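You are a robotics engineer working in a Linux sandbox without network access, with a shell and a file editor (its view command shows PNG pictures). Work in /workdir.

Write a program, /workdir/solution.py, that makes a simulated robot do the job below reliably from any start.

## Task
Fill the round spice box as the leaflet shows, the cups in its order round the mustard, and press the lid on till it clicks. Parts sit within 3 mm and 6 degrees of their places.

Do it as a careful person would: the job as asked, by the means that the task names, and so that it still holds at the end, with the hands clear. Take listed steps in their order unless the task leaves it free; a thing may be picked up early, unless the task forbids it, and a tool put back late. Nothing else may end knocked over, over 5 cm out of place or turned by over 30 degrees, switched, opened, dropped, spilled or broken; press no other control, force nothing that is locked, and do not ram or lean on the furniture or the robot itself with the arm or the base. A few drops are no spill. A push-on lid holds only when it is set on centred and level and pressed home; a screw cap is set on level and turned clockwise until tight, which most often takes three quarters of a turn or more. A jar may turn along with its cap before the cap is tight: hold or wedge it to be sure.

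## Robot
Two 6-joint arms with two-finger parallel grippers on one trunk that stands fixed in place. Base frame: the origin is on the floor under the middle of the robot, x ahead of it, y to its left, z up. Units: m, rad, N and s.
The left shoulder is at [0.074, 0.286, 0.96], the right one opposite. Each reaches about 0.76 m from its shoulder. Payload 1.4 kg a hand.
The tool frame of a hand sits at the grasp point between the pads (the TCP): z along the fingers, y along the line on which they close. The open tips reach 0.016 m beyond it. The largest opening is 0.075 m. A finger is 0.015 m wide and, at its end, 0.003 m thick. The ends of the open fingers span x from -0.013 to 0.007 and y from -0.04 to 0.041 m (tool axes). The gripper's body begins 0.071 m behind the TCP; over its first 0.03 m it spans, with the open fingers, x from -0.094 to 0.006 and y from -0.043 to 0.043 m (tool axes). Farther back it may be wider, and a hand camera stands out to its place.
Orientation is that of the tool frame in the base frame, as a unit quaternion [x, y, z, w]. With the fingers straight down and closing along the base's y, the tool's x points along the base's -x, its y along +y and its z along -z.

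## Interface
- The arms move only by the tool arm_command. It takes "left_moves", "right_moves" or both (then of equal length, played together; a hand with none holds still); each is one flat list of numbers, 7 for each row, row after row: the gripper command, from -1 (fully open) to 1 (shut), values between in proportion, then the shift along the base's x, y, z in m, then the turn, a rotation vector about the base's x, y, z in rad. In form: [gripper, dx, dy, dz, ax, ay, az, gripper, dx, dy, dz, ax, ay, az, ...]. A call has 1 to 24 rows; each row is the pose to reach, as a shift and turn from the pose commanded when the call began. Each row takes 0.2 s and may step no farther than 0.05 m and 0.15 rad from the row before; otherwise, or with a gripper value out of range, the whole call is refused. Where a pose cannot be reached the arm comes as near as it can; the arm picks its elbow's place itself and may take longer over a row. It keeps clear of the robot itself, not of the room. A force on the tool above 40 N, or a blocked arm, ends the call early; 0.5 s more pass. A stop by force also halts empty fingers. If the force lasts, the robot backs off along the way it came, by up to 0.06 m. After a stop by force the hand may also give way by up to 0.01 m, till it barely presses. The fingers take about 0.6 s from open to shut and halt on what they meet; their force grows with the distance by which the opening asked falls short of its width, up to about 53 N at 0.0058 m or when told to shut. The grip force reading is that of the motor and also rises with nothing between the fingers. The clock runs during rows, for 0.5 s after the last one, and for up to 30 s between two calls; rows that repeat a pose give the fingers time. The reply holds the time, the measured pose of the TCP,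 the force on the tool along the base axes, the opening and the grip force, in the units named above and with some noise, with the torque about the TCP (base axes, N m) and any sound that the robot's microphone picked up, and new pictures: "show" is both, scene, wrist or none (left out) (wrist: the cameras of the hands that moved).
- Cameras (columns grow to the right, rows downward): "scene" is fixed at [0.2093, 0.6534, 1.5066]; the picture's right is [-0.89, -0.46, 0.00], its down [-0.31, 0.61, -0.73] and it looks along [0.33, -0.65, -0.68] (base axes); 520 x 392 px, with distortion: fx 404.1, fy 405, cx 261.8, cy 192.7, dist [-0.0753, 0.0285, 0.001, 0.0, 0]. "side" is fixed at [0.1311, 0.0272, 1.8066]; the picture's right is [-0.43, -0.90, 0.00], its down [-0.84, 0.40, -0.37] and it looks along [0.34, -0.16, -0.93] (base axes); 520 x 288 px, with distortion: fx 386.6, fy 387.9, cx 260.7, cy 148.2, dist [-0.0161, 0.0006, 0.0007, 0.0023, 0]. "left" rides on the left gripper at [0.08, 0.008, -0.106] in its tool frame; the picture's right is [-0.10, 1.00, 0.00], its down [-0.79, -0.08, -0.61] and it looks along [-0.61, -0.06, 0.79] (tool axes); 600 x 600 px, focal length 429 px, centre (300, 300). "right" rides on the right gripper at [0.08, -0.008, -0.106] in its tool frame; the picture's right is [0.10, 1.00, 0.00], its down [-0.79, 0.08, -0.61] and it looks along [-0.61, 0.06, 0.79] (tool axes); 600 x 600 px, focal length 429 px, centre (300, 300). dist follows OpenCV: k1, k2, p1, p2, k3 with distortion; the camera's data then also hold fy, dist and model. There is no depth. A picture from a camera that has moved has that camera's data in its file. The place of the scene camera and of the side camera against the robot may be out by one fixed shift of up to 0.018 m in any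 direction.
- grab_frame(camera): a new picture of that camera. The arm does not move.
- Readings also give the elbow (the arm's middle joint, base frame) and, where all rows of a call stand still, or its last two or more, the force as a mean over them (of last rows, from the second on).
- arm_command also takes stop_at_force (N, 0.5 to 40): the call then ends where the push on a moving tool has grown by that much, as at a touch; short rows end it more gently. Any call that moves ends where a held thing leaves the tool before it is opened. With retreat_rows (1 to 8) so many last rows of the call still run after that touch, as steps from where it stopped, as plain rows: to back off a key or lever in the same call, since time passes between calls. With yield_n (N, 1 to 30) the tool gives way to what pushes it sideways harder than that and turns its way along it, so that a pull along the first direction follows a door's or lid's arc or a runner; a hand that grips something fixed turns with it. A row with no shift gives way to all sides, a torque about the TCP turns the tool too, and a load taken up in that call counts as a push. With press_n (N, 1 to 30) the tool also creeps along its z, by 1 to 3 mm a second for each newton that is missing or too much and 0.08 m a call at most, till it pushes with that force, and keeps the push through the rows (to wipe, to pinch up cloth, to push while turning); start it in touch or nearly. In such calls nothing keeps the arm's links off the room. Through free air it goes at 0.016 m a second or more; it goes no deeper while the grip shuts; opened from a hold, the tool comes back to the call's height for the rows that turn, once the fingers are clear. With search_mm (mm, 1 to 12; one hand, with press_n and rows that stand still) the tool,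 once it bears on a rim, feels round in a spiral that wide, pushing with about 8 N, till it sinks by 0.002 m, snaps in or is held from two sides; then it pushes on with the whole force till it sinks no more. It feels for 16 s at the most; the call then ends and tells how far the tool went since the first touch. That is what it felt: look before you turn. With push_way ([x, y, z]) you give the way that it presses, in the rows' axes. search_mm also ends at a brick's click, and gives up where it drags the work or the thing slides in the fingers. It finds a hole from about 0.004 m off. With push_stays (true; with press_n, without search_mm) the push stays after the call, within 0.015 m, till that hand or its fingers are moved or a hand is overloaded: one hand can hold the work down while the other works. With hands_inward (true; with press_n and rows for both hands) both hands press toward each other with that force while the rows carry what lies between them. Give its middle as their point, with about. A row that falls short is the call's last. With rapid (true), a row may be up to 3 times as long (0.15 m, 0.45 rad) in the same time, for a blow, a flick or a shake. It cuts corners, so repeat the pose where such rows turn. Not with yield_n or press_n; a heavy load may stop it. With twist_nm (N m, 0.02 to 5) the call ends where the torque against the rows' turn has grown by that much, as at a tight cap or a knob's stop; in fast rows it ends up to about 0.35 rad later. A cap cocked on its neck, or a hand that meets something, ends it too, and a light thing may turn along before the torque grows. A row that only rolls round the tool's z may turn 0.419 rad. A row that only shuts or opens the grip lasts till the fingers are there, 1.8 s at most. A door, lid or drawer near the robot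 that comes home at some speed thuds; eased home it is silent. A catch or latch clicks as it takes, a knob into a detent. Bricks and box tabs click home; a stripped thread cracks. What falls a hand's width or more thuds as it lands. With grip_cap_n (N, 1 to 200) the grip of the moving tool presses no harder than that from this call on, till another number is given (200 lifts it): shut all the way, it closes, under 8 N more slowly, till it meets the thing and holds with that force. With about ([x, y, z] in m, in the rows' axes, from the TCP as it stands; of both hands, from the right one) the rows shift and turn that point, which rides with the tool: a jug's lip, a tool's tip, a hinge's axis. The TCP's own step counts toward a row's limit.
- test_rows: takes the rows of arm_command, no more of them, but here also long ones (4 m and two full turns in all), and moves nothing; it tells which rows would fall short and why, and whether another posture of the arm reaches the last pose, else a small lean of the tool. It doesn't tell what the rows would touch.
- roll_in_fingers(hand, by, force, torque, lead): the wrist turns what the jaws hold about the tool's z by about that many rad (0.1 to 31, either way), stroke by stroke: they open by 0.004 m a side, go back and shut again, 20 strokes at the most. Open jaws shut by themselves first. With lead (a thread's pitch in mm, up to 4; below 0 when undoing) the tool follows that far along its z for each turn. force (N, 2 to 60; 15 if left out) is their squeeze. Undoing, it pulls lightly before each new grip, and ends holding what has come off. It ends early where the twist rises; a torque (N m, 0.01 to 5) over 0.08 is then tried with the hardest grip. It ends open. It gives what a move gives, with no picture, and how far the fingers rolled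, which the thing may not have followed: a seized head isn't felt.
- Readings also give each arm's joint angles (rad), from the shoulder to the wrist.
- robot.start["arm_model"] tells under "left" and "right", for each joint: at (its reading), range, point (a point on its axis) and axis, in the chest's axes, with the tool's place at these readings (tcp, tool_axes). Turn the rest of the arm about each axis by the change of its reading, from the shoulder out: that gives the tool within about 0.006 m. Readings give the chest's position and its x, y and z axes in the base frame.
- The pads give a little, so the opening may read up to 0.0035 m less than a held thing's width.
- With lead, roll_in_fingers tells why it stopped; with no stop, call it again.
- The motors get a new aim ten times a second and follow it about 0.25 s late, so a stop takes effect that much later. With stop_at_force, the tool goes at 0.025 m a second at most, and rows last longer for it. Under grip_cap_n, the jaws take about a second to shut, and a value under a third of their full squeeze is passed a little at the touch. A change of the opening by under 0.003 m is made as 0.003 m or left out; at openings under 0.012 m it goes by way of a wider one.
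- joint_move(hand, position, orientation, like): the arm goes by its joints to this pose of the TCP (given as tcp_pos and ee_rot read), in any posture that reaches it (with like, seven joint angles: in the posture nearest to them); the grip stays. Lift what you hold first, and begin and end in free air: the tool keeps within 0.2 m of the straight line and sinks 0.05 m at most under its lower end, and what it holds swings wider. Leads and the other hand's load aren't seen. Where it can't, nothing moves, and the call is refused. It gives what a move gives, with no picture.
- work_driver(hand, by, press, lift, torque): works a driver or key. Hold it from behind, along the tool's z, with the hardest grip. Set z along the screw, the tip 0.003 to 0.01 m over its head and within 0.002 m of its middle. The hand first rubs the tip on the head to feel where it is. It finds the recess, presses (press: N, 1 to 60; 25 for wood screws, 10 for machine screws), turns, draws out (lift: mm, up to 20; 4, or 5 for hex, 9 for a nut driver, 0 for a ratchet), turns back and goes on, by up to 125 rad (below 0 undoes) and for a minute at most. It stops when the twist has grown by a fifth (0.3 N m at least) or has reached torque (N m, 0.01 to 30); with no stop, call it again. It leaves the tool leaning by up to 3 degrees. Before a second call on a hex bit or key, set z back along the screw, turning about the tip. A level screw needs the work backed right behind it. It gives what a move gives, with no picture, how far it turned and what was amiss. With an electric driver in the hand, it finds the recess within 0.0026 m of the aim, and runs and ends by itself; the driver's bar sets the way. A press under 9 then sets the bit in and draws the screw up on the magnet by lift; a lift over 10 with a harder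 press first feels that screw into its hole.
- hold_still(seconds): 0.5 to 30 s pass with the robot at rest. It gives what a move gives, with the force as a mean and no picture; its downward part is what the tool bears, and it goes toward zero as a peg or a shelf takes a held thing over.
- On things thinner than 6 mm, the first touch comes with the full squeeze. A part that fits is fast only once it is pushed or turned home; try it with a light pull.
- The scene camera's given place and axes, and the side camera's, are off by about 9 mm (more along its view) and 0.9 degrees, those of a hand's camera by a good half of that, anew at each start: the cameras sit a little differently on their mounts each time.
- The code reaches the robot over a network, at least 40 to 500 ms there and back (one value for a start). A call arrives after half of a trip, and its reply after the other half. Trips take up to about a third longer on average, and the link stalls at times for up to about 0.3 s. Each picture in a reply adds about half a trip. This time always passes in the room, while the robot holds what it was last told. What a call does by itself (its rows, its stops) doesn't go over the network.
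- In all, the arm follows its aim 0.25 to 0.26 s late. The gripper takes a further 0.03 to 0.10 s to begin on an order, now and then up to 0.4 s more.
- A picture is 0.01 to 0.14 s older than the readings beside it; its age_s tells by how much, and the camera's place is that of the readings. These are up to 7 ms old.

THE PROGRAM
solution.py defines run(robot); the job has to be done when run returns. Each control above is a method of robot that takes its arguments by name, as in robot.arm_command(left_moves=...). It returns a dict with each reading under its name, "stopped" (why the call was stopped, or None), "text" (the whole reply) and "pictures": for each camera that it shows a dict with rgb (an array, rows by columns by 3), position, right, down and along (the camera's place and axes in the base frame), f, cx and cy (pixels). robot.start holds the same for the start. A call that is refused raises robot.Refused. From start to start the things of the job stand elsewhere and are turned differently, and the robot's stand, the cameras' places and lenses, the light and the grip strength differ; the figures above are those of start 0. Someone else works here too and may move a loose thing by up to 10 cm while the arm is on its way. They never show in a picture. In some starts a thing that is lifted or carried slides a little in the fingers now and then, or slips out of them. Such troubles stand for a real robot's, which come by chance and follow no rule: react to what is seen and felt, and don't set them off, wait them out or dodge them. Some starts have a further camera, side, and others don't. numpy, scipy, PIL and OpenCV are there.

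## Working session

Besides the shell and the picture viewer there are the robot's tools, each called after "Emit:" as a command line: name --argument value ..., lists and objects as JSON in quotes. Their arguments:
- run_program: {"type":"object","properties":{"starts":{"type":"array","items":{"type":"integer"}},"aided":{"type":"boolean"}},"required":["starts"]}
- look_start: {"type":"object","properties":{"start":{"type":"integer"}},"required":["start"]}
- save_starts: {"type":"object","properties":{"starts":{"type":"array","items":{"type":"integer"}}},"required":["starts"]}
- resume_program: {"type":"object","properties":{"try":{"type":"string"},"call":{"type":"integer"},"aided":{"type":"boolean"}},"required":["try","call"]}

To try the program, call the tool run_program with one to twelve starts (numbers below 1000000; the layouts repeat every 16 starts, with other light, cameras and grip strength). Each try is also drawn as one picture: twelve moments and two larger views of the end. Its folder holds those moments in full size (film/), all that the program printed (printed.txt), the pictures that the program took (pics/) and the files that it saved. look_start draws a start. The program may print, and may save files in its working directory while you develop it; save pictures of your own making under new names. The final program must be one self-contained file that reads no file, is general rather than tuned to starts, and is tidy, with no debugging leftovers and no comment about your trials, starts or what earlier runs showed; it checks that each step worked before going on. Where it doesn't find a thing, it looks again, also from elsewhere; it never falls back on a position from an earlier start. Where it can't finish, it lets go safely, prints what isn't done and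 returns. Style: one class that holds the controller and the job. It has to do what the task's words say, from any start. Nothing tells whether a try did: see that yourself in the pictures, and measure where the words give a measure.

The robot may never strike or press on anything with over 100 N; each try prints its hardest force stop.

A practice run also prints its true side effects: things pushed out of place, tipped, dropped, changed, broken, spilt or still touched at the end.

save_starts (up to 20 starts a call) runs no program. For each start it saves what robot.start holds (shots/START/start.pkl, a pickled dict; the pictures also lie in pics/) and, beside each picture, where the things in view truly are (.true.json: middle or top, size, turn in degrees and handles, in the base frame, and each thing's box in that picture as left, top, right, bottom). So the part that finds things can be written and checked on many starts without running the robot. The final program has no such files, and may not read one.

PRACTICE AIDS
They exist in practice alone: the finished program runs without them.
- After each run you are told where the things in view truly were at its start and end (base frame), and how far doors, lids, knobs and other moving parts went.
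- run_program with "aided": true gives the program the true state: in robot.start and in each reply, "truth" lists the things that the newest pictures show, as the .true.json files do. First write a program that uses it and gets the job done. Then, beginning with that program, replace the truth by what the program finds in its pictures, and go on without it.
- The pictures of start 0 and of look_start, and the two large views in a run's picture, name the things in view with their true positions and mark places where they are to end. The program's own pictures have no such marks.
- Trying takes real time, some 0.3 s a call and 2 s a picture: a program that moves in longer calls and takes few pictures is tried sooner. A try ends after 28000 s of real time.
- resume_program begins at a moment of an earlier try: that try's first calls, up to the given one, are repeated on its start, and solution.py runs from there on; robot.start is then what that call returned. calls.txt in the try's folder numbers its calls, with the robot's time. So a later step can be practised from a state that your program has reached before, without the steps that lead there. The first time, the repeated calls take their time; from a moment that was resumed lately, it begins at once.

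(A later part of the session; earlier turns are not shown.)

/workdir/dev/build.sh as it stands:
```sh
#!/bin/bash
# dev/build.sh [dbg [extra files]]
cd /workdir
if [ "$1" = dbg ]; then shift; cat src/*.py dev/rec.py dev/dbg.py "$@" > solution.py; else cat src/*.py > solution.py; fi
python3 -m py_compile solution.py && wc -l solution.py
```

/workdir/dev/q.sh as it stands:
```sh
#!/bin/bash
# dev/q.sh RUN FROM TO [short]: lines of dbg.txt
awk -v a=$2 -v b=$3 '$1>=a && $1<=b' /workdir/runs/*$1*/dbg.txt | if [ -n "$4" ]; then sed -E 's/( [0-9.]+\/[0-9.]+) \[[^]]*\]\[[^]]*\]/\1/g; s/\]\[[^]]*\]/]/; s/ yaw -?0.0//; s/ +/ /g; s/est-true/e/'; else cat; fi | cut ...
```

```bash
cd /workdir; grep -E 'fingers|TOUCH|packed|PICK|END' runs/047_*/dbg.txt | cut -c1-100
```

```text
12 PICK spoon try 1 [617.7 -387.3 752.0] t 930.9
23 fingers 0 0.0082 36.8
40 fingers 0.0155 0.0135 0.0
41   TOUCH [-1.4 -1.1 -0.0][0.0 -0.0 -0.0] held [-1.2 -0.9 -1.2][0.2 -0.1 -0.1]  plate 0.89/0.64 [0.
42 fingers 0 0.0084 20.0
46 fingers 0.0155 0.0143 0.0
47   TOUCH [1.0 1.1 -0.0][0.0 -0.0 0.2] held [1.3 0.9 -1.9][-0.0 0.0 0.2]  plate 0.90/0.65 [0.8 1.1 
48 fingers 0 0.0086 11.7
52 fingers 0.0155 0.0156 0.0
53   TOUCH [-0.5 -0.5 -0.0][0.0 -0.0 0.8] held [-0.1 0.2 -1.8][0.2 -0.0 0.8]  plate 0.90/0.66 [0.2 -
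54 fingers 0.0155 0.0156 0.1
58   packed spoon True [0.4 0.2 0.0][-0.0 -0.0 0.9] 
63 PICK first stick try 1 [555.0 -380.5 748.3] t 1047.6
78 fingers 0 0.0135 8.6
101 fingers 0.0175 0.0175 0.0
102   TOUCH [1.1 -1.6 -0.0][-0.0 0.0 0.3] held [0.5 -1.6 -2.1][-0.2 0.1 0.4]  plate 0.77/0.65 [-0.1 
103 fingers 0 0.0131 8.9
109 fingers 0.0175 0.0171 0.0
110   TOUCH [1.5 0.4 -0.0][-0.0 0.0 -0.7] held [0.3 -0.3 -2.0][-0.2 0.2 -0.6]  plate 0.78/0.65 [-0.2
111 fingers 0.0175 0.0171 0.1
114   packed spoon True [0.4 0.2 0.0][-0.0 -0.0 0.8] 
114   packed first stick True [-1.4 0.9 -0.0][-0.0 -0.0 -0.3] 
117 PICK second stick try 1 [553.6 -290.4 748.2] t 1151.5
128 fingers 0 0.0133 8.9
143 fingers 0.0175 0.0173 0.0
144   TOUCH [0.8 0.3 -0.0][0.0 -0.0 0.9] held [0.8 0.4 -2.6][-0.1 0.1 0.7]  plate 0.75/0.63 [0.1 -0.
145 fingers 0.0175 0.0173 0.0
148   packed spoon True [0.4 0.2 0.0][-0.0 -0.0 0.7] 
148   packed first stick True [-1.7 0.7 -0.0][-0.0 -0.0 -0.3] 
148   packed second stick True [-1.0 0.1 -0.0][0.0 0.0 0.9] 
150 END real 312 s, sim 1228 s {'urad dal': 2, 'lid': 0}
```

```bash
cd /workdir; dev/build.sh dbg
```

```text
1440 solution.py
```

Emit:
run_program --starts '[528,529,530,531,532,533,534,535,536,537,538,539]'

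```text
start 528: the program ran to its end; ended at 1136 s after 477 calls; force stops 0; side effects: none; picture: runs/048_start528/film.png
truly, at the start (base frame, m): round spice box middle [0.57, -0.033, 0.764], turned -90.0 degrees; mustard cup middle [0.492, -0.33, 0.762], turned -91.0 degrees; turmeric cup middle [0.408, -0.229, 0.762], turned -91.0 degrees; chilli powder cup middle [0.493, -0.23, 0.762], turned -91.0 degrees; urad dal cup middle [0.578, -0.231, 0.762], turned -91.0 degrees; cumin cup middle [0.406, -0.429, 0.762], turned -91.0 degrees; fennel cup middle [0.491, -0.43, 0.762], turned -91.0 degrees; chana dal cup middle [0.407, -0.329, 0.762], turned -91.0 degrees; inner plate middle [0.441, 0.182, 0.755], turned -88.0 degrees; cinnamon stick middle [0.563, -0.306, 0.751], turned -91.0 degrees; cinnamon stick middle [0.562, -0.396, 0.751], turned -91.0 degrees; little spice spoon middle [0.622, -0.407, 0.754], turned -91.0 degrees; spice box lid middle [0.589, 0.321, 0.773], turned -88.0 degrees; navy tray middle [0.517, -0.33, 0.747], turned -91.0 degrees; blue tray middle [0.518, 0.254, 0.747], turned -88.0 degrees; dishcloth middle [0.556, -0.647, 0.759], its own corners [[0.514, -0.624, 0.741], [0.511, -0.703, 0.747], [0.653, -0.694, 0.742], [0.7, -0.572, 0.741]], 27% lying open
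truly, at the end (base frame, m): round spice box middle [0.417, -0.028, 0.764], turned -89.0 degrees; mustard cup middle [0.416, -0.029, 0.762], turned -52.0 degrees; turmeric cup middle [0.453, 0.007, 0.762], turned -76.0 degrees; chilli powder cup middle [0.404, 0.021, 0.762], turned -8.0 degrees; urad dal cup middle [0.367, -0.016, 0.762], turned -108.0 degrees; cumin cup middle [0.381, -0.065, 0.762], turned -24.0 degrees; fennel cup middle [0.43, -0.077, 0.762], turned 14.0 degrees; chana dal cup middle [0.466, -0.042, 0.762], turned -113.0 degrees; inner plate middle [0.418, -0.027, 0.792], turned -45.0 degrees; cinnamon stick middle [0.408, 0.013, 0.792], turned -165.0 degrees; cinnamon stick middle [0.458, -0.04, 0.792], turned 74.0 degrees; little spice spoon middle [0.389, -0.056, 0.789], turned -42.0 degrees; spice box lid middle [0.417, -0.028, 0.803], turned -134.0 degrees; blue tray middle [0.518, 0.254, 0.747], turned -88.0 degrees; navy tray middle [0.517, -0.33, 0.747], turned -91.0 degrees; dishcloth middle [0.556, -0.647, 0.759], its own corners [[0.514, -0.624, 0.741], [0.511, -0.703, 0.747], [0.653, -0.694, 0.742], [0.7, -0.572, 0.741]], 27% lying open

start 529: the program ran to its end; ended at 1860 s after 878 calls; force stops 0; side effects: none; picture: runs/048_start529/film.png
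truly, at the start (base frame, m): round spice box middle [0.559, 0.05, 0.764], turned -75.0 degrees; mustard cup middle [0.492, -0.255, 0.762], turned -89.0 degrees; turmeric cup middle [0.405, -0.157, 0.762], turned -89.0 degrees; chilli powder cup middle [0.49, -0.155, 0.762], turned -89.0 degrees; urad dal cup middle [0.575, -0.154, 0.762], turned -89.0 degrees; cumin cup middle [0.409, -0.357, 0.762], turned -89.0 degrees; fennel cup middle [0.494, -0.355, 0.762], turned -89.0 degrees; chana dal cup middle [0.407, -0.257, 0.762], turned -89.0 degrees; inner plate middle [0.437, 0.273, 0.755], turned -86.0 degrees; cinnamon stick middle [0.562, -0.229, 0.751], turned -89.0 degrees; cinnamon stick middle [0.563, -0.319, 0.751], turned -89.0 degrees; little spice spoon middle [0.624, -0.328, 0.754], turned -89.0 degrees; spice box lid middle [0.582, 0.414, 0.773], turned -86.0 degrees; dishcloth middle [0.556, -0.547, 0.759], its own corners [[0.514, -0.524, 0.741], [0.511, -0.603, 0.747], [0.653, -0.594, 0.742], [0.7, -0.472, 0.741]], 27% lying open; blue tray middle [0.512, 0.346, 0.747], turned -86.0 degrees; navy tray middle [0.517, -0.255, 0.747], turned -89.0 degrees
truly, at the end (base frame, m): round spice box middle [0.428, 0.053, 0.764], turned -76.0 degrees; mustard cup middle [0.428, 0.054, 0.762], turned -52.0 degrees; turmeric cup middle [0.458, 0.095, 0.762], turned -72.0 degrees; chilli powder cup middle [0.408, 0.099, 0.762], turned -8.0 degrees; urad dal cup middle [0.378, 0.06, 0.762], turned -105.0 degrees; cumin cup middle [0.398, 0.013, 0.762], turned -21.0 degrees; fennel cup middle [0.448, 0.007, 0.762], turned 18.0 degrees; chana dal cup middle [0.478, 0.047, 0.762], turned -122.0 degrees; inner plate middle [0.428, 0.053, 0.792], turned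 -37.0 degrees; cinnamon stick middle [0.413, 0.093, 0.792], turned -157.0 degrees; cinnamon stick middle [0.47, 0.048, 0.792], turned 83.0 degrees; little spice spoon middle [0.404, 0.02, 0.789], turned -36.0 degrees; spice box lid middle [0.428, 0.053, 0.803], turned -134.0 degrees; blue tray middle [0.512, 0.346, 0.747], turned -86.0 degrees; navy tray middle [0.517, -0.255, 0.747], turned -89.0 degrees; dishcloth middle [0.556, -0.547, 0.759], its own corners [[0.514, -0.524, 0.741], [0.511, -0.603, 0.747], [0.653, -0.594, 0.742], [0.7, -0.472, 0.741]], 27% lying open

start 530: the program ran to its end; ended at 1081 s after 526 calls; force stops 0; side effects: none; picture: runs/048_start530/film.png
truly, at the start (base frame, m): round spice box middle [0.55, 0.004, 0.764], turned -74.0 degrees; mustard cup middle [0.495, -0.28, 0.762], turned -90.0 degrees; turmeric cup middle [0.41, -0.18, 0.762], turned -90.0 degrees; chilli powder cup middle [0.495, -0.18, 0.762], turned -90.0 degrees; urad dal cup middle [0.58, -0.18, 0.762], turned -90.0 degrees; cumin cup middle [0.41, -0.38, 0.762], turned -90.0 degrees; fennel cup middle [0.495, -0.38, 0.762], turned -90.0 degrees; chana dal cup middle [0.41, -0.28, 0.762], turned -90.0 degrees; inner plate middle [0.436, 0.258, 0.755], turned -93.0 degrees; cinnamon stick middle [0.565, -0.255, 0.751], turned -90.0 degrees; cinnamon stick middle [0.565, -0.345, 0.751], turned -90.0 degrees; little spice spoon middle [0.625, -0.355, 0.754], turned -90.0 degrees; spice box lid middle [0.595, 0.383, 0.773], turned -93.0 degrees; dishcloth middle [0.556, -0.597, 0.759], its own corners [[0.514, -0.574, 0.741], [0.511, -0.653, 0.747], [0.653, -0.644, 0.742], [0.7, -0.522, 0.741]], 27% lying open; navy tray middle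 [0.52, -0.28, 0.747], turned -90.0 degrees; blue tray middle [0.519, 0.322, 0.747], turned -93.0 degrees
truly, at the end (base frame, m): round spice box middle [0.413, 0.008, 0.764], turned -78.0 degrees; mustard cup middle [0.412, 0.009, 0.762], turned -56.0 degrees; turmeric cup middle [0.445, 0.046, 0.762], turned -79.0 degrees; chilli powder cup middle [0.396, 0.056, 0.762], turned -11.0 degrees; urad dal cup middle [0.363, 0.019, 0.762], turned -109.0 degrees; cumin cup middle [0.379, -0.029, 0.762], turned -33.0 degrees; fennel cup middle [0.43, -0.038, 0.762], turned 12.0 degrees; chana dal cup middle [0.463, 0.0, 0.762], turned 49.0 degrees; inner plate middle [0.413, 0.009, 0.792], turned -42.0 degrees; cinnamon stick middle [0.401, 0.047, 0.792], turned -162.0 degrees; cinnamon stick middle [0.454, 0.0, 0.792], turned 78.0 degrees; little spice spoon middle [0.386, -0.023, 0.789], turned -41.0 degrees; spice box lid middle [0.413, 0.008, 0.803], turned -144.0 degrees; blue tray middle [0.519, 0.322, 0.747], turned -93.0 degrees; navy tray middle [0.52, -0.28, 0.747], turned -90.0 degrees; dishcloth middle [0.556, -0.597, 0.759], its own corners [[0.514, -0.574, 0.741], [0.511, -0.653, 0.747], [0.653, -0.644, 0.742], [0.7, -0.522, 0.741]], 27% lying open

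start 531: the program ran to its end; ended at 1294 s after 587 calls; force stops 0; side effects: none; picture: runs/048_start531/film.png
truly, at the start (base frame, m): round spice box middle [0.523, 0.056, 0.764], turned -91.0 degrees; mustard cup middle [0.495, -0.23, 0.762], turned -90.0 degrees; turmeric cup middle [0.41, -0.13, 0.762], turned -90.0 degrees; chilli powder cup middle [0.495, -0.13, 0.762], turned -90.0 degrees; urad dal cup middle [0.58, -0.13, 0.762], turned -90.0 degrees; cumin cup middle [0.41, -0.33, 0.762], turned -90.0 degrees; fennel cup middle [0.495, -0.33, 0.762], turned -90.0 degrees; chana dal cup middle [0.41, -0.23, 0.762], turned -90.0 degrees; inner plate middle [0.421, 0.287, 0.755], turned -92.0 degrees; cinnamon stick middle [0.565, -0.205, 0.751], turned -90.0 degrees; cinnamon stick middle [0.565, -0.295, 0.751], turned -90.0 degrees; little spice spoon middle [0.625, -0.305, 0.754], turned -90.0 degrees; spice box lid middle [0.579, 0.414, 0.773], turned -92.0 degrees; dishcloth middle [0.556, -0.547, 0.759], its own corners [[0.514, -0.524, 0.741], [0.511, -0.603, 0.747], [0.653, -0.594, 0.742], [0.7, -0.472, 0.741]], 27% lying open; blue tray middle [0.503, 0.352, 0.747], turned -92.0 degrees; navy tray middle [0.52, -0.23, 0.747], turned -90.0 degrees
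truly, at the end (base frame, m): round spice box middle [0.43, 0.049, 0.764], turned -91.0 degrees; mustard cup middle [0.429, 0.05, 0.762], turned -51.0 degrees; turmeric cup middle [0.458, 0.092, 0.762], turned -68.0 degrees; chilli powder cup middle [0.408, 0.095, 0.762], turned -14.0 degrees; urad dal cup middle [0.38, 0.054, 0.762], turned -112.0 degrees; cumin cup middle [0.4, 0.009, 0.762], turned -27.0 degrees; fennel cup middle [0.451, 0.004, 0.762], turned 19.0 degrees; chana dal cup middle [0.479, 0.045, 0.762], turned -110.0 degrees; inner plate middle [0.429, 0.048, 0.792], turned -35.0 degrees; cinnamon stick middle [0.413, 0.087, 0.792], turned -155.0 degrees; cinnamon stick middle [0.47, 0.046, 0.792], turned 85.0 degrees; little spice spoon middle [0.405, 0.015, 0.789], turned -35.0 degrees; spice box lid middle [0.43, 0.049, 0.803], turned -133.0 degrees; blue tray middle [0.503, 0.352, 0.747], turned -92.0 degrees; navy tray middle [0.52, -0.23, 0.747], turned -90.0 degrees; dishcloth middle [0.556, -0.547, 0.759], its own corners [[0.514, -0.524, 0.741], [0.511, -0.603, 0.747], [0.653, -0.594, 0.742], [0.7, -0.472, 0.741]], 27% lying open

start 532: the program ran to its end; ended at 1360 s after 571 calls; force stops 0; side effects: none; picture: runs/048_start532/film.png
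truly, at the start (base frame, m): round spice box middle [0.537, -0.008, 0.764], turned -78.0 degrees; mustard cup middle [0.493, -0.29, 0.762], turned -88.0 degrees; turmeric cup middle [0.405, -0.193, 0.762], turned -88.0 degrees; chilli powder cup middle [0.489, -0.19, 0.762], turned -88.0 degrees; urad dal cup middle [0.574, -0.188, 0.762], turned -88.0 degrees; cumin cup middle [0.411, -0.393, 0.762], turned -88.0 degrees; fennel cup middle [0.496, -0.39, 0.762], turned -88.0 degrees; chana dal cup middle [0.408, -0.293, 0.762], turned -88.0 degrees; inner plate middle [0.431, 0.205, 0.755], turned -89.0 degrees; cinnamon stick middle [0.562, -0.263, 0.751], turned -88.0 degrees; cinnamon stick middle [0.565, -0.353, 0.751], turned -88.0 degrees; little spice spoon middle [0.625, -0.361, 0.754], turned -88.0 degrees; spice box lid middle [0.582, 0.34, 0.773], turned -89.0 degrees; blue tray middle [0.51, 0.275, 0.747], turned -89.0 degrees; dishcloth middle [0.556, -0.597, 0.759], its own corners [[0.514, -0.574, 0.741], [0.511, -0.653, 0.747], [0.653, -0.644, 0.742], [0.7, -0.522, 0.741]], 27% lying open
truly, at the end (base frame, m): round spice box middle [0.417, -0.002, 0.764], turned -78.0 degrees; mustard cup middle [0.416, -0.003, 0.762], turned -48.0 degrees; turmeric cup middle [0.45, 0.036, 0.762], turned -71.0 degrees; chilli powder cup middle [0.402, 0.045, 0.762], turned -11.0 degrees; urad dal cup middle [0.367, 0.009, 0.762], turned -101.0 degrees; cumin cup middle [0.383, -0.04, 0.762], turned -25.0 degrees; fennel cup middle [0.432, -0.049, 0.762], turned 4.0 degrees; chana dal cup middle [0.465, -0.012, 0.762], turned -115.0 degrees; inner plate middle [0.417, -0.003, 0.792], turned -43.0 degrees; cinnamon stick middle [0.404, 0.038, 0.792],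 turned 16.0 degrees; cinnamon stick middle [0.457, -0.012, 0.792], turned 77.0 degrees; little spice spoon middle [0.387, -0.033, 0.789], turned -43.0 degrees; spice box lid middle [0.417, -0.002, 0.803], turned -131.0 degrees; blue tray middle [0.51, 0.275, 0.747], turned -89.0 degrees; navy tray middle [0.518, -0.29, 0.747], turned -88.0 degrees; dishcloth middle [0.556, -0.597, 0.759], its own corners [[0.514, -0.574, 0.741], [0.511, -0.653, 0.747], [0.653, -0.644, 0.742], [0.7, -0.522, 0.741]], 27% lying open

start 533: the program ran to its end; ended at 1074 s after 497 calls; force stops 0; side effects: none; picture: runs/048_start533/film.png
truly, at the start (base frame, m): round spice box middle [0.562, -0.017, 0.764], turned -90.0 degrees; mustard cup middle [0.495, -0.28, 0.762], turned -90.0 degrees; turmeric cup middle [0.41, -0.18, 0.762], turned -90.0 degrees; chilli powder cup middle [0.495, -0.18, 0.762], turned -90.0 degrees; urad dal cup middle [0.58, -0.18, 0.762], turned -90.0 degrees; cumin cup middle [0.41, -0.38, 0.762], turned -90.0 degrees; fennel cup middle [0.495, -0.38, 0.762], turned -90.0 degrees; chana dal cup middle [0.41, -0.28, 0.762], turned -90.0 degrees; inner plate middle [0.425, 0.275, 0.755], turned -95.0 degrees; cinnamon stick middle [0.565, -0.255, 0.751], turned -90.0 degrees; cinnamon stick middle [0.565, -0.345, 0.751], turned -90.0 degrees; little spice spoon middle [0.625, -0.355, 0.754], turned -90.0 degrees; spice box lid middle [0.59, 0.392, 0.773], turned -95.0 degrees; dishcloth middle [0.556, -0.597, 0.759], its own corners [[0.514, -0.574, 0.741], [0.511, -0.653, 0.747], [0.653, -0.644, 0.742], [0.7, -0.522, 0.741]], 27% lying open; navy tray middle [0.52, -0.28, 0.747], turned -90.0 degrees; blue tray middle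 [0.511, 0.335, 0.747], turned -95.0 degrees
truly, at the end (base frame, m): round spice box middle [0.448, -0.026, 0.764], turned -91.0 degrees; mustard cup middle [0.449, -0.025, 0.762], turned -58.0 degrees; turmeric cup middle [0.482, 0.011, 0.762], turned -81.0 degrees; chilli powder cup middle [0.434, 0.022, 0.762], turned -14.0 degrees; urad dal cup middle [0.4, -0.014, 0.762], turned -111.0 degrees; cumin cup middle [0.413, -0.063, 0.762], turned -36.0 degrees; fennel cup middle [0.463, -0.074, 0.762], turned 10.0 degrees; chana dal cup middle [0.496, -0.038, 0.762], turned 54.0 degrees; inner plate middle [0.448, -0.026, 0.792], turned -44.0 degrees; cinnamon stick middle [0.436, 0.014, 0.792], turned -164.0 degrees; cinnamon stick middle [0.488, -0.036, 0.792], turned 76.0 degrees; little spice spoon middle [0.42, -0.055, 0.789], turned -43.0 degrees; spice box lid middle [0.448, -0.026, 0.803], turned -138.0 degrees; blue tray middle [0.511, 0.335, 0.747], turned -95.0 degrees; navy tray middle [0.52, -0.28, 0.747], turned -90.0 degrees; dishcloth middle [0.556, -0.597, 0.759], its own corners [[0.514, -0.574, 0.741], [0.511, -0.653, 0.747], [0.653, -0.644, 0.742], [0.7, -0.522, 0.741]], 27% lying open

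start 534: the program ran to its end; ended at 1267 s after 663 calls; force stops 0; side effects: none; picture: runs/048_start534/film.png
truly, at the start (base frame, m): round spice box middle [0.547, -0.012, 0.764], turned -77.0 degrees; mustard cup middle [0.495, -0.317, 0.762], turned -89.0 degrees; turmeric cup middle [0.408, -0.219, 0.762], turned -89.0 degrees; chilli powder cup middle [0.493, -0.217, 0.762], turned -89.0 degrees; urad dal cup middle [0.578, -0.216, 0.762], turned -89.0 degrees; cumin cup middle [0.412, -0.419, 0.762], turned -89.0 degrees; fennel cup middle [0.497, -0.417, 0.762], turned -89.0 degrees; chana dal cup middle [0.41, -0.319, 0.762], turned -89.0 degrees; inner plate middle [0.438, 0.225, 0.755], turned -87.0 degrees; cinnamon stick middle [0.564, -0.291, 0.751], turned -89.0 degrees; cinnamon stick middle [0.566, -0.381, 0.751], turned -89.0 degrees; little spice spoon middle [0.626, -0.39, 0.754], turned -89.0 degrees; spice box lid middle [0.584, 0.366, 0.773], turned -87.0 degrees; dishcloth middle [0.556, -0.597, 0.759], its own corners [[0.514, -0.574, 0.741], [0.511, -0.653, 0.747], [0.653, -0.644, 0.742], [0.7, -0.522, 0.741]], 27% lying open; navy tray middle [0.52, -0.317, 0.747], turned -89.0 degrees; blue tray middle [0.514, 0.297, 0.747], turned -87.0 degrees
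truly, at the end (base frame, m): round spice box middle [0.437, -0.016, 0.764], turned -80.0 degrees; mustard cup middle [0.437, -0.016, 0.762], turned -48.0 degrees; turmeric cup middle [0.472, 0.021, 0.762], turned -73.0 degrees; chilli powder cup middle [0.422, 0.032, 0.762], turned -5.0 degrees; urad dal cup middle [0.387, -0.003, 0.762], turned -103.0 degrees; cumin cup middle [0.403, -0.053, 0.762], turned -19.0 degrees; fennel cup middle [0.453, -0.064, 0.762], turned 19.0 degrees; chana dal cup middle [0.486, -0.026, 0.762], turned 56.0 degrees; inner plate middle [0.437, -0.016, 0.792], turned -44.0 degrees; cinnamon stick middle [0.426, 0.025, 0.792], turned 17.0 degrees; cinnamon stick middle [0.478, -0.025, 0.792], turned 76.0 degrees; little spice spoon middle [0.409, -0.046, 0.789], turned -43.0 degrees; spice box lid middle [0.437, -0.016, 0.803], turned -140.0 degrees; blue tray middle [0.514, 0.297, 0.747], turned -87.0 degrees; navy tray middle [0.52, -0.317, 0.747], turned -89.0 degrees; dishcloth middle [0.556, -0.597, 0.759], its own corners [[0.514, -0.574, 0.741], [0.511, -0.653, 0.747], [0.653, -0.644, 0.742], [0.7, -0.522, 0.741]], 27% lying open

start 535: the program ran to its end; ended at 1184 s after 525 calls; force stops 0; side effects: none; picture: runs/048_start535/film.png
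truly, at the start (base frame, m): round spice box middle [0.564, -0.049, 0.764], turned -68.0 degrees; mustard cup middle [0.491, -0.35, 0.762], turned -87.0 degrees; turmeric cup middle [0.401, -0.255, 0.762], turned -87.0 degrees; chilli powder cup middle [0.485, -0.25, 0.762], turned -87.0 degrees; urad dal cup middle [0.57, -0.246, 0.762], turned -87.0 degrees; cumin cup middle [0.412, -0.455, 0.762], turned -87.0 degrees; fennel cup middle [0.497, -0.45, 0.762], turned -87.0 degrees; chana dal cup middle [0.406, -0.355, 0.762], turned -87.0 degrees; inner plate middle [0.43, 0.204, 0.755], turned -92.0 degrees; cinnamon stick middle [0.56, -0.321, 0.751], turned -87.0 degrees; cinnamon stick middle [0.565, -0.411, 0.751], turned -87.0 degrees; little spice spoon middle [0.625, -0.418, 0.754], turned -87.0 degrees; spice box lid middle [0.587, 0.331, 0.773], turned -92.0 degrees; blue tray middle [0.512, 0.27, 0.747], turned -92.0 degrees; navy tray middle [0.516, -0.349, 0.747], turned -87.0 degrees; dishcloth middle [0.556, -0.647, 0.759], its own corners [[0.514, -0.624, 0.741], [0.511, -0.703, 0.747], [0.653, -0.694, 0.742], [0.7, -0.572, 0.741]], 27% lying open
truly, at the end (base frame, m): round spice box middle [0.425, -0.044, 0.764], turned -67.0 degrees; mustard cup middle [0.424, -0.044, 0.762], turned -44.0 degrees; turmeric cup middle [0.46, -0.009, 0.762], turned -65.0 degrees; chilli powder cup middle [0.412, 0.004, 0.762], turned -9.0 degrees; urad dal cup middle [0.376, -0.03, 0.762], turned -98.0 degrees; cumin cup middle [0.389, -0.081, 0.762], turned -20.0 degrees; fennel cup middle [0.439, -0.093, 0.762], turned 18.0 degrees; chana dal cup middle [0.474, -0.057, 0.762], turned -109.0 degrees; inner plate middle [0.426, -0.044, 0.792], turned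 -46.0 degrees; cinnamon stick middle [0.465, -0.056, 0.792], turned 72.0 degrees; cinnamon stick middle [0.415, -0.004, 0.792], turned -166.0 degrees; little spice spoon middle [0.397, -0.073, 0.789], turned -48.0 degrees; spice box lid middle [0.425, -0.044, 0.803], turned -137.0 degrees; blue tray middle [0.512, 0.27, 0.747], turned -92.0 degrees; navy tray middle [0.516, -0.349, 0.747], turned -87.0 degrees; dishcloth middle [0.556, -0.647, 0.759], its own corners [[0.514, -0.624, 0.741], [0.511, -0.703, 0.747], [0.653, -0.694, 0.742], [0.7, -0.572, 0.741]], 27% lying open

start 536: the program ran to its end; ended at 1390 s after 672 calls; force stops 0; side effects: none; picture: runs/048_start536/film.png
truly, at the start (base frame, m): round spice box middle [0.548, -0.099, 0.764], turned -86.0 degrees; mustard cup middle [0.495, -0.366, 0.762], turned -90.0 degrees; turmeric cup middle [0.409, -0.267, 0.762], turned -90.0 degrees; chilli powder cup middle [0.494, -0.266, 0.762], turned -90.0 degrees; urad dal cup middle [0.579, -0.266, 0.762], turned -90.0 degrees; cumin cup middle [0.41, -0.467, 0.762], turned -90.0 degrees; fennel cup middle [0.495, -0.466, 0.762], turned -90.0 degrees; chana dal cup middle [0.41, -0.367, 0.762], turned -90.0 degrees; inner plate middle [0.441, 0.109, 0.755], turned -86.0 degrees; cinnamon stick middle [0.565, -0.341, 0.751], turned -90.0 degrees; cinnamon stick middle [0.565, -0.431, 0.751], turned -90.0 degrees; little spice spoon middle [0.625, -0.441, 0.754], turned -90.0 degrees; spice box lid middle [0.585, 0.252, 0.773], turned -86.0 degrees; blue tray middle [0.516, 0.183, 0.747], turned -86.0 degrees; navy tray middle [0.52, -0.366, 0.747], turned -90.0 degrees; dishcloth middle [0.556, -0.697, 0.759], its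 own corners [[0.514, -0.674, 0.741], [0.511, -0.753, 0.747], [0.653, -0.744, 0.742], [0.7, -0.622, 0.741]], 27% lying open
truly, at the end (base frame, m): round spice box middle [0.387, -0.099, 0.764], turned -91.0 degrees; mustard cup middle [0.387, -0.099, 0.762], turned -51.0 degrees; turmeric cup middle [0.426, -0.067, 0.762], turned -79.0 degrees; chilli powder cup middle [0.378, -0.049, 0.762], turned -6.0 degrees; urad dal cup middle [0.339, -0.08, 0.762], turned -113.0 degrees; cumin cup middle [0.347, -0.13, 0.762], turned -28.0 degrees; fennel cup middle [0.394, -0.149, 0.762], turned 17.0 degrees; chana dal cup middle [0.434, -0.117, 0.762], turned -117.0 degrees; inner plate middle [0.387, -0.099, 0.792], turned -52.0 degrees; cinnamon stick middle [0.382, -0.057, 0.792], turned 7.0 degrees; cinnamon stick middle [0.426, -0.114, 0.792], turned -111.0 degrees; little spice spoon middle [0.354, -0.124, 0.789], turned -52.0 degrees; spice box lid middle [0.387, -0.099, 0.803], turned -126.0 degrees; navy tray middle [0.52, -0.366, 0.747], turned -90.0 degrees; blue tray middle [0.516, 0.183, 0.747], turned -86.0 degrees

start 537: the program ran to its end; ended at 1182 s after 512 calls; force stops 0; side effects: none; picture: runs/048_start537/film.png
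truly, at the start (base frame, m): round spice box middle [0.53, -0.041, 0.764], turned -91.0 degrees; mustard cup middle [0.494, -0.317, 0.762], turned -92.0 degrees; turmeric cup middle [0.412, -0.215, 0.762], turned -92.0 degrees; chilli powder cup middle [0.497, -0.217, 0.762], turned -92.0 degrees; urad dal cup middle [0.582, -0.219, 0.762], turned -92.0 degrees; cumin cup middle [0.406, -0.414, 0.762], turned -92.0 degrees; fennel cup middle [0.491, -0.417, 0.762], turned -92.0 degrees; chana dal cup middle [0.409, -0.314, 0.762], turned -92.0 degrees; inner plate middle [0.419, 0.174, 0.755], turned -92.0 degrees; cinnamon stick middle [0.565, -0.294, 0.751], turned -92.0 degrees; cinnamon stick middle [0.562, -0.384, 0.751], turned -92.0 degrees; little spice spoon middle [0.622, -0.395, 0.754], turned -92.0 degrees; spice box lid middle [0.577, 0.301, 0.773], turned -92.0 degrees; blue tray middle [0.501, 0.239, 0.747], turned -92.0 degrees
truly, at the end (base frame, m): round spice box middle [0.411, -0.035, 0.764], turned -92.0 degrees; mustard cup middle [0.411, -0.036, 0.762], turned -55.0 degrees; turmeric cup middle [0.446, 0.0, 0.762], turned -77.0 degrees; chilli powder cup middle [0.398, 0.013, 0.762], turned -14.0 degrees; urad dal cup middle [0.362, -0.021, 0.762], turned -116.0 degrees; cumin cup middle [0.374, -0.072, 0.762], turned -25.0 degrees; fennel cup middle [0.423, -0.084, 0.762], turned 13.0 degrees; chana dal cup middle [0.459, -0.048, 0.762], turned -122.0 degrees; inner plate middle [0.411, -0.035, 0.792], turned -47.0 degrees; cinnamon stick middle [0.401, 0.006, 0.792], turned 13.0 degrees; cinnamon stick middle [0.451, -0.046, 0.792], turned 73.0 degrees; little spice spoon middle [0.381, -0.064, 0.789], turned -45.0 degrees; spice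 box lid middle [0.411, -0.035, 0.803], turned -137.0 degrees; blue tray middle [0.501, 0.239, 0.747], turned -92.0 degrees; navy tray middle [0.519, -0.317, 0.747], turned -92.0 degrees; dishcloth middle [0.556, -0.647, 0.759], its own corners [[0.514, -0.624, 0.741], [0.511, -0.703, 0.747], [0.653, -0.694, 0.742], [0.7, -0.572, 0.741]], 27% lying open

start 538: the program ran to its end; ended at 1132 s after 551 calls; force stops 0; side effects: none; picture: runs/048_start538/film.png
truly, at the start (base frame, m): round spice box middle [0.539, -0.007, 0.764], turned -101.0 degrees; mustard cup middle [0.49, -0.288, 0.762], turned -90.0 degrees; turmeric cup middle [0.404, -0.188, 0.762], turned -90.0 degrees; chilli powder cup middle [0.489, -0.188, 0.762], turned -90.0 degrees; urad dal cup middle [0.574, -0.187, 0.762], turned -90.0 degrees; cumin cup middle [0.405, -0.388, 0.762], turned -90.0 degrees; fennel cup middle [0.49, -0.388, 0.762], turned -90.0 degrees; chana dal cup middle [0.405, -0.288, 0.762], turned -90.0 degrees; inner plate middle [0.429, 0.243, 0.755], turned -88.0 degrees; cinnamon stick middle [0.56, -0.262, 0.751], turned -90.0 degrees; cinnamon stick middle [0.56, -0.352, 0.751], turned -90.0 degrees; little spice spoon middle [0.62, -0.362, 0.754], turned -90.0 degrees; spice box lid middle [0.579, 0.379, 0.773], turned -88.0 degrees; dishcloth middle [0.556, -0.597, 0.759], its own corners [[0.514, -0.574, 0.741], [0.511, -0.653, 0.747], [0.653, -0.644, 0.742], [0.7, -0.522, 0.741]], 27% lying open; navy tray middle [0.515, -0.287, 0.747], turned -90.0 degrees; blue tray middle [0.507, 0.313, 0.747], turned -88.0 degrees
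truly, at the end (base frame, m): round spice box middle [0.421, -0.003, 0.764], turned -96.0 degrees; mustard cup middle [0.421, -0.002, 0.762], turned -58.0 degrees; turmeric cup middle [0.455, 0.033, 0.762], turned -80.0 degrees; chilli powder cup middle [0.406, 0.046, 0.762], turned -13.0 degrees; urad dal cup middle [0.373, 0.008, 0.762], turned -111.0 degrees; cumin cup middle [0.386, -0.04, 0.762], turned -27.0 degrees; fennel cup middle [0.436, -0.051, 0.762], turned 3.0 degrees; chana dal cup middle [0.47, -0.014, 0.762], turned -125.0 degrees; inner plate middle [0.42, -0.003, 0.792], turned -43.0 degrees; cinnamon stick middle [0.408, 0.037, 0.792], turned -163.0 degrees; cinnamon stick middle [0.461, -0.012, 0.792], turned 77.0 degrees; little spice spoon middle [0.391, -0.033, 0.789], turned -44.0 degrees; spice box lid middle [0.421, -0.003, 0.803], turned -143.0 degrees; blue tray middle [0.507, 0.313, 0.747], turned -88.0 degrees; navy tray middle [0.515, -0.287, 0.747], turned -90.0 degrees; dishcloth middle [0.556, -0.597, 0.759], its own corners [[0.514, -0.574, 0.741], [0.511, -0.653, 0.747], [0.653, -0.644, 0.742], [0.7, -0.522, 0.741]], 27% lying open

start 539: the program ran to its end; ended at 1181 s after 547 calls; force stops 0; side effects: none; picture: runs/048_start539/film.png
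truly, at the start (base frame, m): round spice box middle [0.53, 0.049, 0.764], turned -77.0 degrees; mustard cup middle [0.495, -0.23, 0.762], turned -90.0 degrees; turmeric cup middle [0.41, -0.13, 0.762], turned -90.0 degrees; chilli powder cup middle [0.495, -0.13, 0.762], turned -90.0 degrees; urad dal cup middle [0.58, -0.13, 0.762], turned -90.0 degrees; cumin cup middle [0.41, -0.33, 0.762], turned -90.0 degrees; fennel cup middle [0.495, -0.33, 0.762], turned -90.0 degrees; chana dal cup middle [0.41, -0.23, 0.762], turned -90.0 degrees; inner plate middle [0.419, 0.278, 0.755], turned -91.0 degrees; cinnamon stick middle [0.565, -0.205, 0.751], turned -90.0 degrees; cinnamon stick middle [0.565, -0.295, 0.751], turned -90.0 degrees; little spice spoon middle [0.625, -0.305, 0.754], turned -90.0 degrees; spice box lid middle [0.575, 0.407, 0.773], turned -91.0 degrees; blue tray middle [0.5, 0.344, 0.747], turned -91.0 degrees; dishcloth middle [0.556, -0.547, 0.759], its own corners [[0.514, -0.524, 0.741], [0.511, -0.603, 0.747], [0.653, -0.594, 0.742], [0.7, -0.472, 0.741]], 27% lying open; navy tray middle [0.52, -0.23, 0.747], turned -90.0 degrees
truly, at the end (base frame, m): round spice box middle [0.393, 0.048, 0.764], turned -79.0 degrees; mustard cup middle [0.392, 0.048, 0.762], turned -59.0 degrees; turmeric cup middle [0.423, 0.088, 0.762], turned -75.0 degrees; chilli powder cup middle [0.373, 0.094, 0.762], turned -15.0 degrees; urad dal cup middle [0.343, 0.055, 0.762], turned -114.0 degrees; cumin cup middle [0.362, 0.006, 0.762], turned -29.0 degrees; fennel cup middle [0.413, 0.002, 0.762], turned 15.0 degrees; chana dal cup middle [0.442, 0.042, 0.762], turned -120.0 degrees; inner plate middle [0.394, 0.048, 0.792], turned -38.0 degrees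; cinnamon stick middle [0.379, 0.088, 0.792], turned -157.0 degrees; cinnamon stick middle [0.435, 0.043, 0.792], turned 83.0 degrees; little spice spoon middle [0.368, 0.016, 0.789], turned -36.0 degrees; spice box lid middle [0.393, 0.048, 0.803], turned -139.0 degrees; blue tray middle [0.5, 0.344, 0.747], turned -91.0 degrees; navy tray middle [0.52, -0.23, 0.747], turned -90.0 degrees; dishcloth middle [0.556, -0.547, 0.759], its own corners [[0.514, -0.524, 0.741], [0.511, -0.603, 0.747], [0.653, -0.594, 0.742], [0.7, -0.472, 0.741]], 27% lying open
```

```bash
cd /workdir; ls runs/048_start528 runs/048_start528/film | head -40; cat runs/048_*/printed.txt
cat > dev/meas.py <<'E'
"""stdin: start box(x y) mustard turmeric chilli urad cumin fennel chana plate(x y yaw) stick stick spoon ; mm and degrees"""
import sys, numpy as np
w=lambda a,p:(a+p/2)%p-p/2
for l in sys.stdin:
    v=list(map(float,l.split())); s=int(v[0]); P=np.array(v[1:17]).reshape(-1,2)@[1,1j]; Q=np.array(v[17:]).reshape(-1,3)
    box=P[0]; ring=P[[4,3,2,7,6,5]]-box; nom=50.5*np.exp(-1j*np.radians(60)*np.arange(1,7))
    rot=np.exp(1j*np.angle((ring/nom).sum())); e=np.r_[abs(P[1]-box),abs(ring-nom*rot)]
    pl=Q[0,0]+1j*Q[0,1]; a=Q[0,2]-90; a=np.degrees(np.angle(rot))+w(a-np.degrees(np.angle(rot)),120)
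    out=[]
    for q in Q[1:]:
        k=min(range(3),key=lambda k:abs(q[0]+1j*q[1]-pl-42*np.exp(1j*np.radians(a+120*k))))
        out.append('%d:%.1f/%.0f'%(k,abs(q[0]+1j*q[1]-pl-42*np.exp(1j*np.radians(a+120*k))),w(q[2]-a-90-120*k,180)))
    print(s,'cups max %.1f'%e.max(),'plate %.1f/%.0f'%(abs(pl-box),w(a-np.degrees(np.angle(rot)),120)),'slots',*out)
E
python3 dev/meas.py <<'E'
528 417 -28 416 -29 453 7 404 21 367 -16 381 -65 430 -77 466 -42 418 -27 -45 408 13 -165 458 -40 74 389 -56 -42
529 428 53 428 54 458 95 408 99 378 60 398 13 448 7 478 47 428 53 -37 413 93 -157 470 48 83 404 20 -36
530 413 8 412 9 445 46 396 56 363 19 379 -29 430 -38 463 0 413 9 -42 401 47 -162 454 0 78 386 -23 -41
531 430 49 429 50 458 92 408 95 380 54 400 9 451 4 479 45 429 48 -35 413 87 -155 470 46 85 405 15 -35
532 417 -2 416 -3 450 36 402 45 367 9 383 -40 432 -49 465 -12 417 -3 -43 404 38 16 457 -12 77 387 -33 -43
533 448 -26 449 -25 482 11 434 22 400 -14 413 -63 463 -74 496 -38 448 -26 -44 436 14 -164 488 -36 76 420 -55 -43
534 437 -16 437 -16 472 21 422 32 387 -3 403 -53 453 -64 486 -26 437 -16 -44 426 25 17 478 -25 76 409 -46 -43
535 425 -44 424 -44 460 -9 412 4 376 -30 389 -81 439 -93 474 -57 426 -44 -46 465 -56 72 415 -4 -166 397 -73 -48
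536 387 -99 387 -99 426 -67 378 -49 339 -80 347 -130 394 -149 434 -117 387 -99 -52 382 -57 7 426 -114 -111 354 -124 -52
537 411 -35 411 -36 446 0 398 13 362 -21 374 -72 423 -84 459 -48 411 -35 -47 401 6 13 451 -46 73 381 -64 -45
538 421 -3 421 -2 455 33 406 46 373 8 386 -40 436 -51 470 -14 420 -3 -43 408 37 -163 461 -12 77 391 -33 -44
539 393 48 392 48 423 88 373 94 343 55 362 6 413 2 442 42 394 48 -38 379 88 -157 435 43 83 368 16 -36
E
for d in runs/048_*; do echo "== $d $(tail -1 $d/dbg.txt | cut -c1-150)"; grep -E 'FAILED|LOST|!!|ASIDE' $d/dbg.txt | grep -v -E 'snap|pushed|press' | cut -c1-140 | head -8; done
```

```text
runs/048_start528:
calls.txt
dbg.txt
film
film.png
log.pkl
pics
printed.txt
solution.py

runs/048_start528/film:
00_0s.png
01_47s.png
02_90s.png
03_142s.png
04_189s.png
05_275s.png
06_349s.png
07_481s.png
08_599s.png
09_838s.png
10_997s.png
11_1136s.png
528 cups max 1.6 plate 1.4/-0 slots 2:1.0/0 1:2.2/-1 0:1.0/3
529 cups max 1.5 plate 0.0/-0 slots 2:1.9/0 1:0.3/0 0:1.4/1
530 cups max 1.7 plate 1.0/-1 slots 2:2.2/0 1:0.3/0 0:1.4/1
531 cups max 1.9 plate 1.4/-0 slots 2:2.0/0 1:1.9/0 0:1.4/0
532 cups max 1.5 plate 1.0/-1 slots 2:1.1/-1 1:1.0/0 0:1.5/0
533 cups max 1.4 plate 0.0/-1 slots 2:0.6/0 1:0.8/0 0:1.7/1
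534 cups max 2.0 plate 0.0/-1 slots 2:0.9/1 1:1.2/0 0:1.2/1
535 cups max 1.2 plate 1.0/-1 slots 1:1.4/-2 2:1.1/0 0:1.2/-2
536 cups max 1.3 plate 0.0/-1 slots 2:0.9/-1 1:0.7/1 0:0.9/0
537 cups max 1.9 plate 0.0/-2 slots 2:0.6/0 1:1.3/0 0:0.8/2
538 cups max 1.3 plate 1.0/-0 slots 2:0.3/0 1:0.5/0 0:0.8/-1
539 cups max 1.7 plate 1.0/-1 slots 2:1.3/1 1:1.0/1 0:1.1/2
== runs/048_start528 477 END real 1645 s, sim 1135 s {}
== runs/048_start529 878 END real 2516 s, sim 1860 s {'urad dal': 2, 'chilli': 2, 'turmeric': 3, 'chana dal': 3, 'fennel': 3, 'cumin': 2, 'plate': 3, 'lid': 2}
520 !! stopped in row 5 (left hand): the held thing left the tool; the commanded pose is now the measured one [] F [1.5, -0.3, 0.4] op 0.000
521 ASIDE plate
830 !! stopped in row 21 (left hand): the held thing left the tool; the commanded pose is now the measured one [] F [-0.1, -0.1, 0.6] op 0.0
831 ASIDE lid
== runs/048_start530 526 END real 1668 s, sim 1081 s {'turmeric': 2}
== runs/048_start531 587 END real 1904 s, sim 1294 s {'mustard': 2, 'urad dal': 2, 'turmeric': 2, 'fennel': 2}
182 LOST  turme 0.19/1.00 [5.2 -5.8 -2.5][-0.0 -0.0 -0.0]
182 LOST  turme 0.20/1.00 [-0.6 10.3 3.2][0.6 -0.8 -0.0]
182 STEER FAILED
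== runs/048_start532 571 END real 1917 s, sim 1360 s {'fennel': 3, 'cumin': 2}
208 LOST  fenne 0.22/1.00 [0.2 -0.2 -0.2][-0.0 -0.0 -0.0]
208 LOST  fenne 0.21/1.00 [0.3 -0.1 -0.4][-0.0 -0.3 -0.0]
208 STEER FAILED
== runs/048_start533 497 END real 1675 s, sim 1074 s {}
493 !! None [] F [-0.2, 1.2, -0.9] op 0.0398
== runs/048_start534 663 END real 1876 s, sim 1267 s {'mustard': 2, 'urad dal': 2, 'fennel': 2}
== runs/048_start535 525 END real 1731 s, sim 1184 s {'chilli': 2}
124 !! stopped in row 6 (right hand): the held thing left the tool; the commanded pose is now the measured one [] F [0.0, -0.4, -1.0] op 0.0
== runs/048_start536 672 END real 1919 s, sim 1390 s {'mustard': 2, 'urad dal': 2, 'turmeric': 2, 'chana dal': 2}
95 LOST  urad  0.09/1.00 [-1.8 0.1 1.0][0.0 -0.0 0.0]
95 LOST  urad  0.16/1.00 [-1.6 10.7 3.9][-0.6 0.3 -0.0]
95 STEER FAILED
== runs/048_start537 512 END real 1735 s, sim 1182 s {'chana dal': 2}
== runs/048_start538 551 END real 1728 s, sim 1132 s {'mustard': 2, 'fennel': 2}
234 LOST  fenne 0.16/1.00 [1.7 0.4 -2.0][0.0 -0.0 -0.0]
234 LOST  fenne 0.22/1.00 [7.2 7.4 4.3][-0.4 -0.4 -0.1]
234 STEER FAILED
== runs/048_start539 547 END real 1810 s, sim 1181 s {'fennel': 2}
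```

```bash
cd /workdir; grep -E 'cal |NUDGE|PICK' runs/048_start529/dbg.txt | cut -c1-150; echo; dev/q.sh 048_start533 486 497 s; sed -n '490,497p' runs/048_start533/calls.txt | cut -c1-200
```

```text
22 cal right 6 [478.7 -212.0 780.0] [0.0 -0.4 1.2 1.9 2.1 1.1] [-8.1 5.8 -1.2 -1.9 0.9 0.3] [73.4 -10.0 -99.1]
56 PICK mustard try 1 [478.5 -262.2 779.7] t 152.0
91 PICK urad dal try 1 [564.9 -162.1 779.7] t 205.8
121 PICK chilli try 1 [478.0 -161.9 779.9] t 256.6
147 NUDGE chilli try 1 [-0.4 1.6 0.0]
175 PICK turmeric try 1 [393.2 -163.3 780.4] t 348.1
204 NUDGE turmeric try 1 [0.7 1.3 -0.0]
246 PICK chana dal try 1 [393.4 -262.6 780.0] t 472.6
280 PICK fennel try 1 [479.8 -361.3 780.3] t 532.7
311 NUDGE turmeric try 2 [0.5 -1.7 0.0]
344 NUDGE fennel try 1 [1.5 0.7 0.0]
374 PICK cumin try 1 [394.2 -362.4 780.5] t 695.0
400 NUDGE urad dal try 1 [-0.9 1.3 0.0]
431 NUDGE fennel try 2 [2.8 -0.6 0.0]
478 cal left 7 [-24.0 -17.0 -4.0] [-0.0 -1.6 0.4 -2.8 3.0 -3.0] [-1.0 22.5 7.5 -3.5 -4.8 0.9] [78.2 9.8 -109.1]
504 PICK plate try 1 [424.1 267.3 757.1] t 971.5
528 PICK plate try 2 [417.9 202.5 774.7] t 1050.1
551 NUDGE chana dal try 1 [0.5 1.5 0.0]
580 NUDGE cumin try 1 [1.0 1.3 -0.0]
599 NUDGE chana dal try 2 [-0.0 -2.0 -0.0]
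628 PICK plate try 3 [422.6 266.9 756.8] t 1285.3
665 PICK spoon try 1 [611.9 -336.8 755.3] t 1378.7
728 PICK first stick try 1 [550.6 -327.0 752.6] t 1501.8
781 PICK second stick try 1 [549.3 -236.9 751.8] t 1601.1
812 PICK lid try 1 [570.8 414.0 747.9] t 1677.6
844 PICK lid try 2 [532.8 337.7 747.4] t 1789.3

486 at [0.2 1.4 9.3] lid 0.90/0.65 box 0.89/0.14 Fz -1
488 at [1.0 0.3 10.4] lid 0.87/0.65 box 0.90/0.15 Fz -1
489 !! None ['heard: snap'] F [-5.6, 5.3, 20.3] op 0.0247
489 PRESS 28 {} True [0.4431, -0.0229, 0.8279] [-5.6, 5.3, 20.3]
490 PRESS 1 {} False [0.4432, -0.0229, 0.8297] [-0.2, 2.2, 3.9]
492 fingers 0.04 0.0398 0.0
493 !! None [] F [-0.2, 1.2, -0.9] op 0.0398
497 END real 1675 s, sim 1074 s {}
490 1058.9 s arm_command
491 1059.8 s arm_command
492 1061.4 s arm_command
493 1063.5 s arm_command
494 1064.9 s arm_command
495 1068.2 s arm_command
496 1069.8 s arm_command
497 1074.2 s arm_command
```

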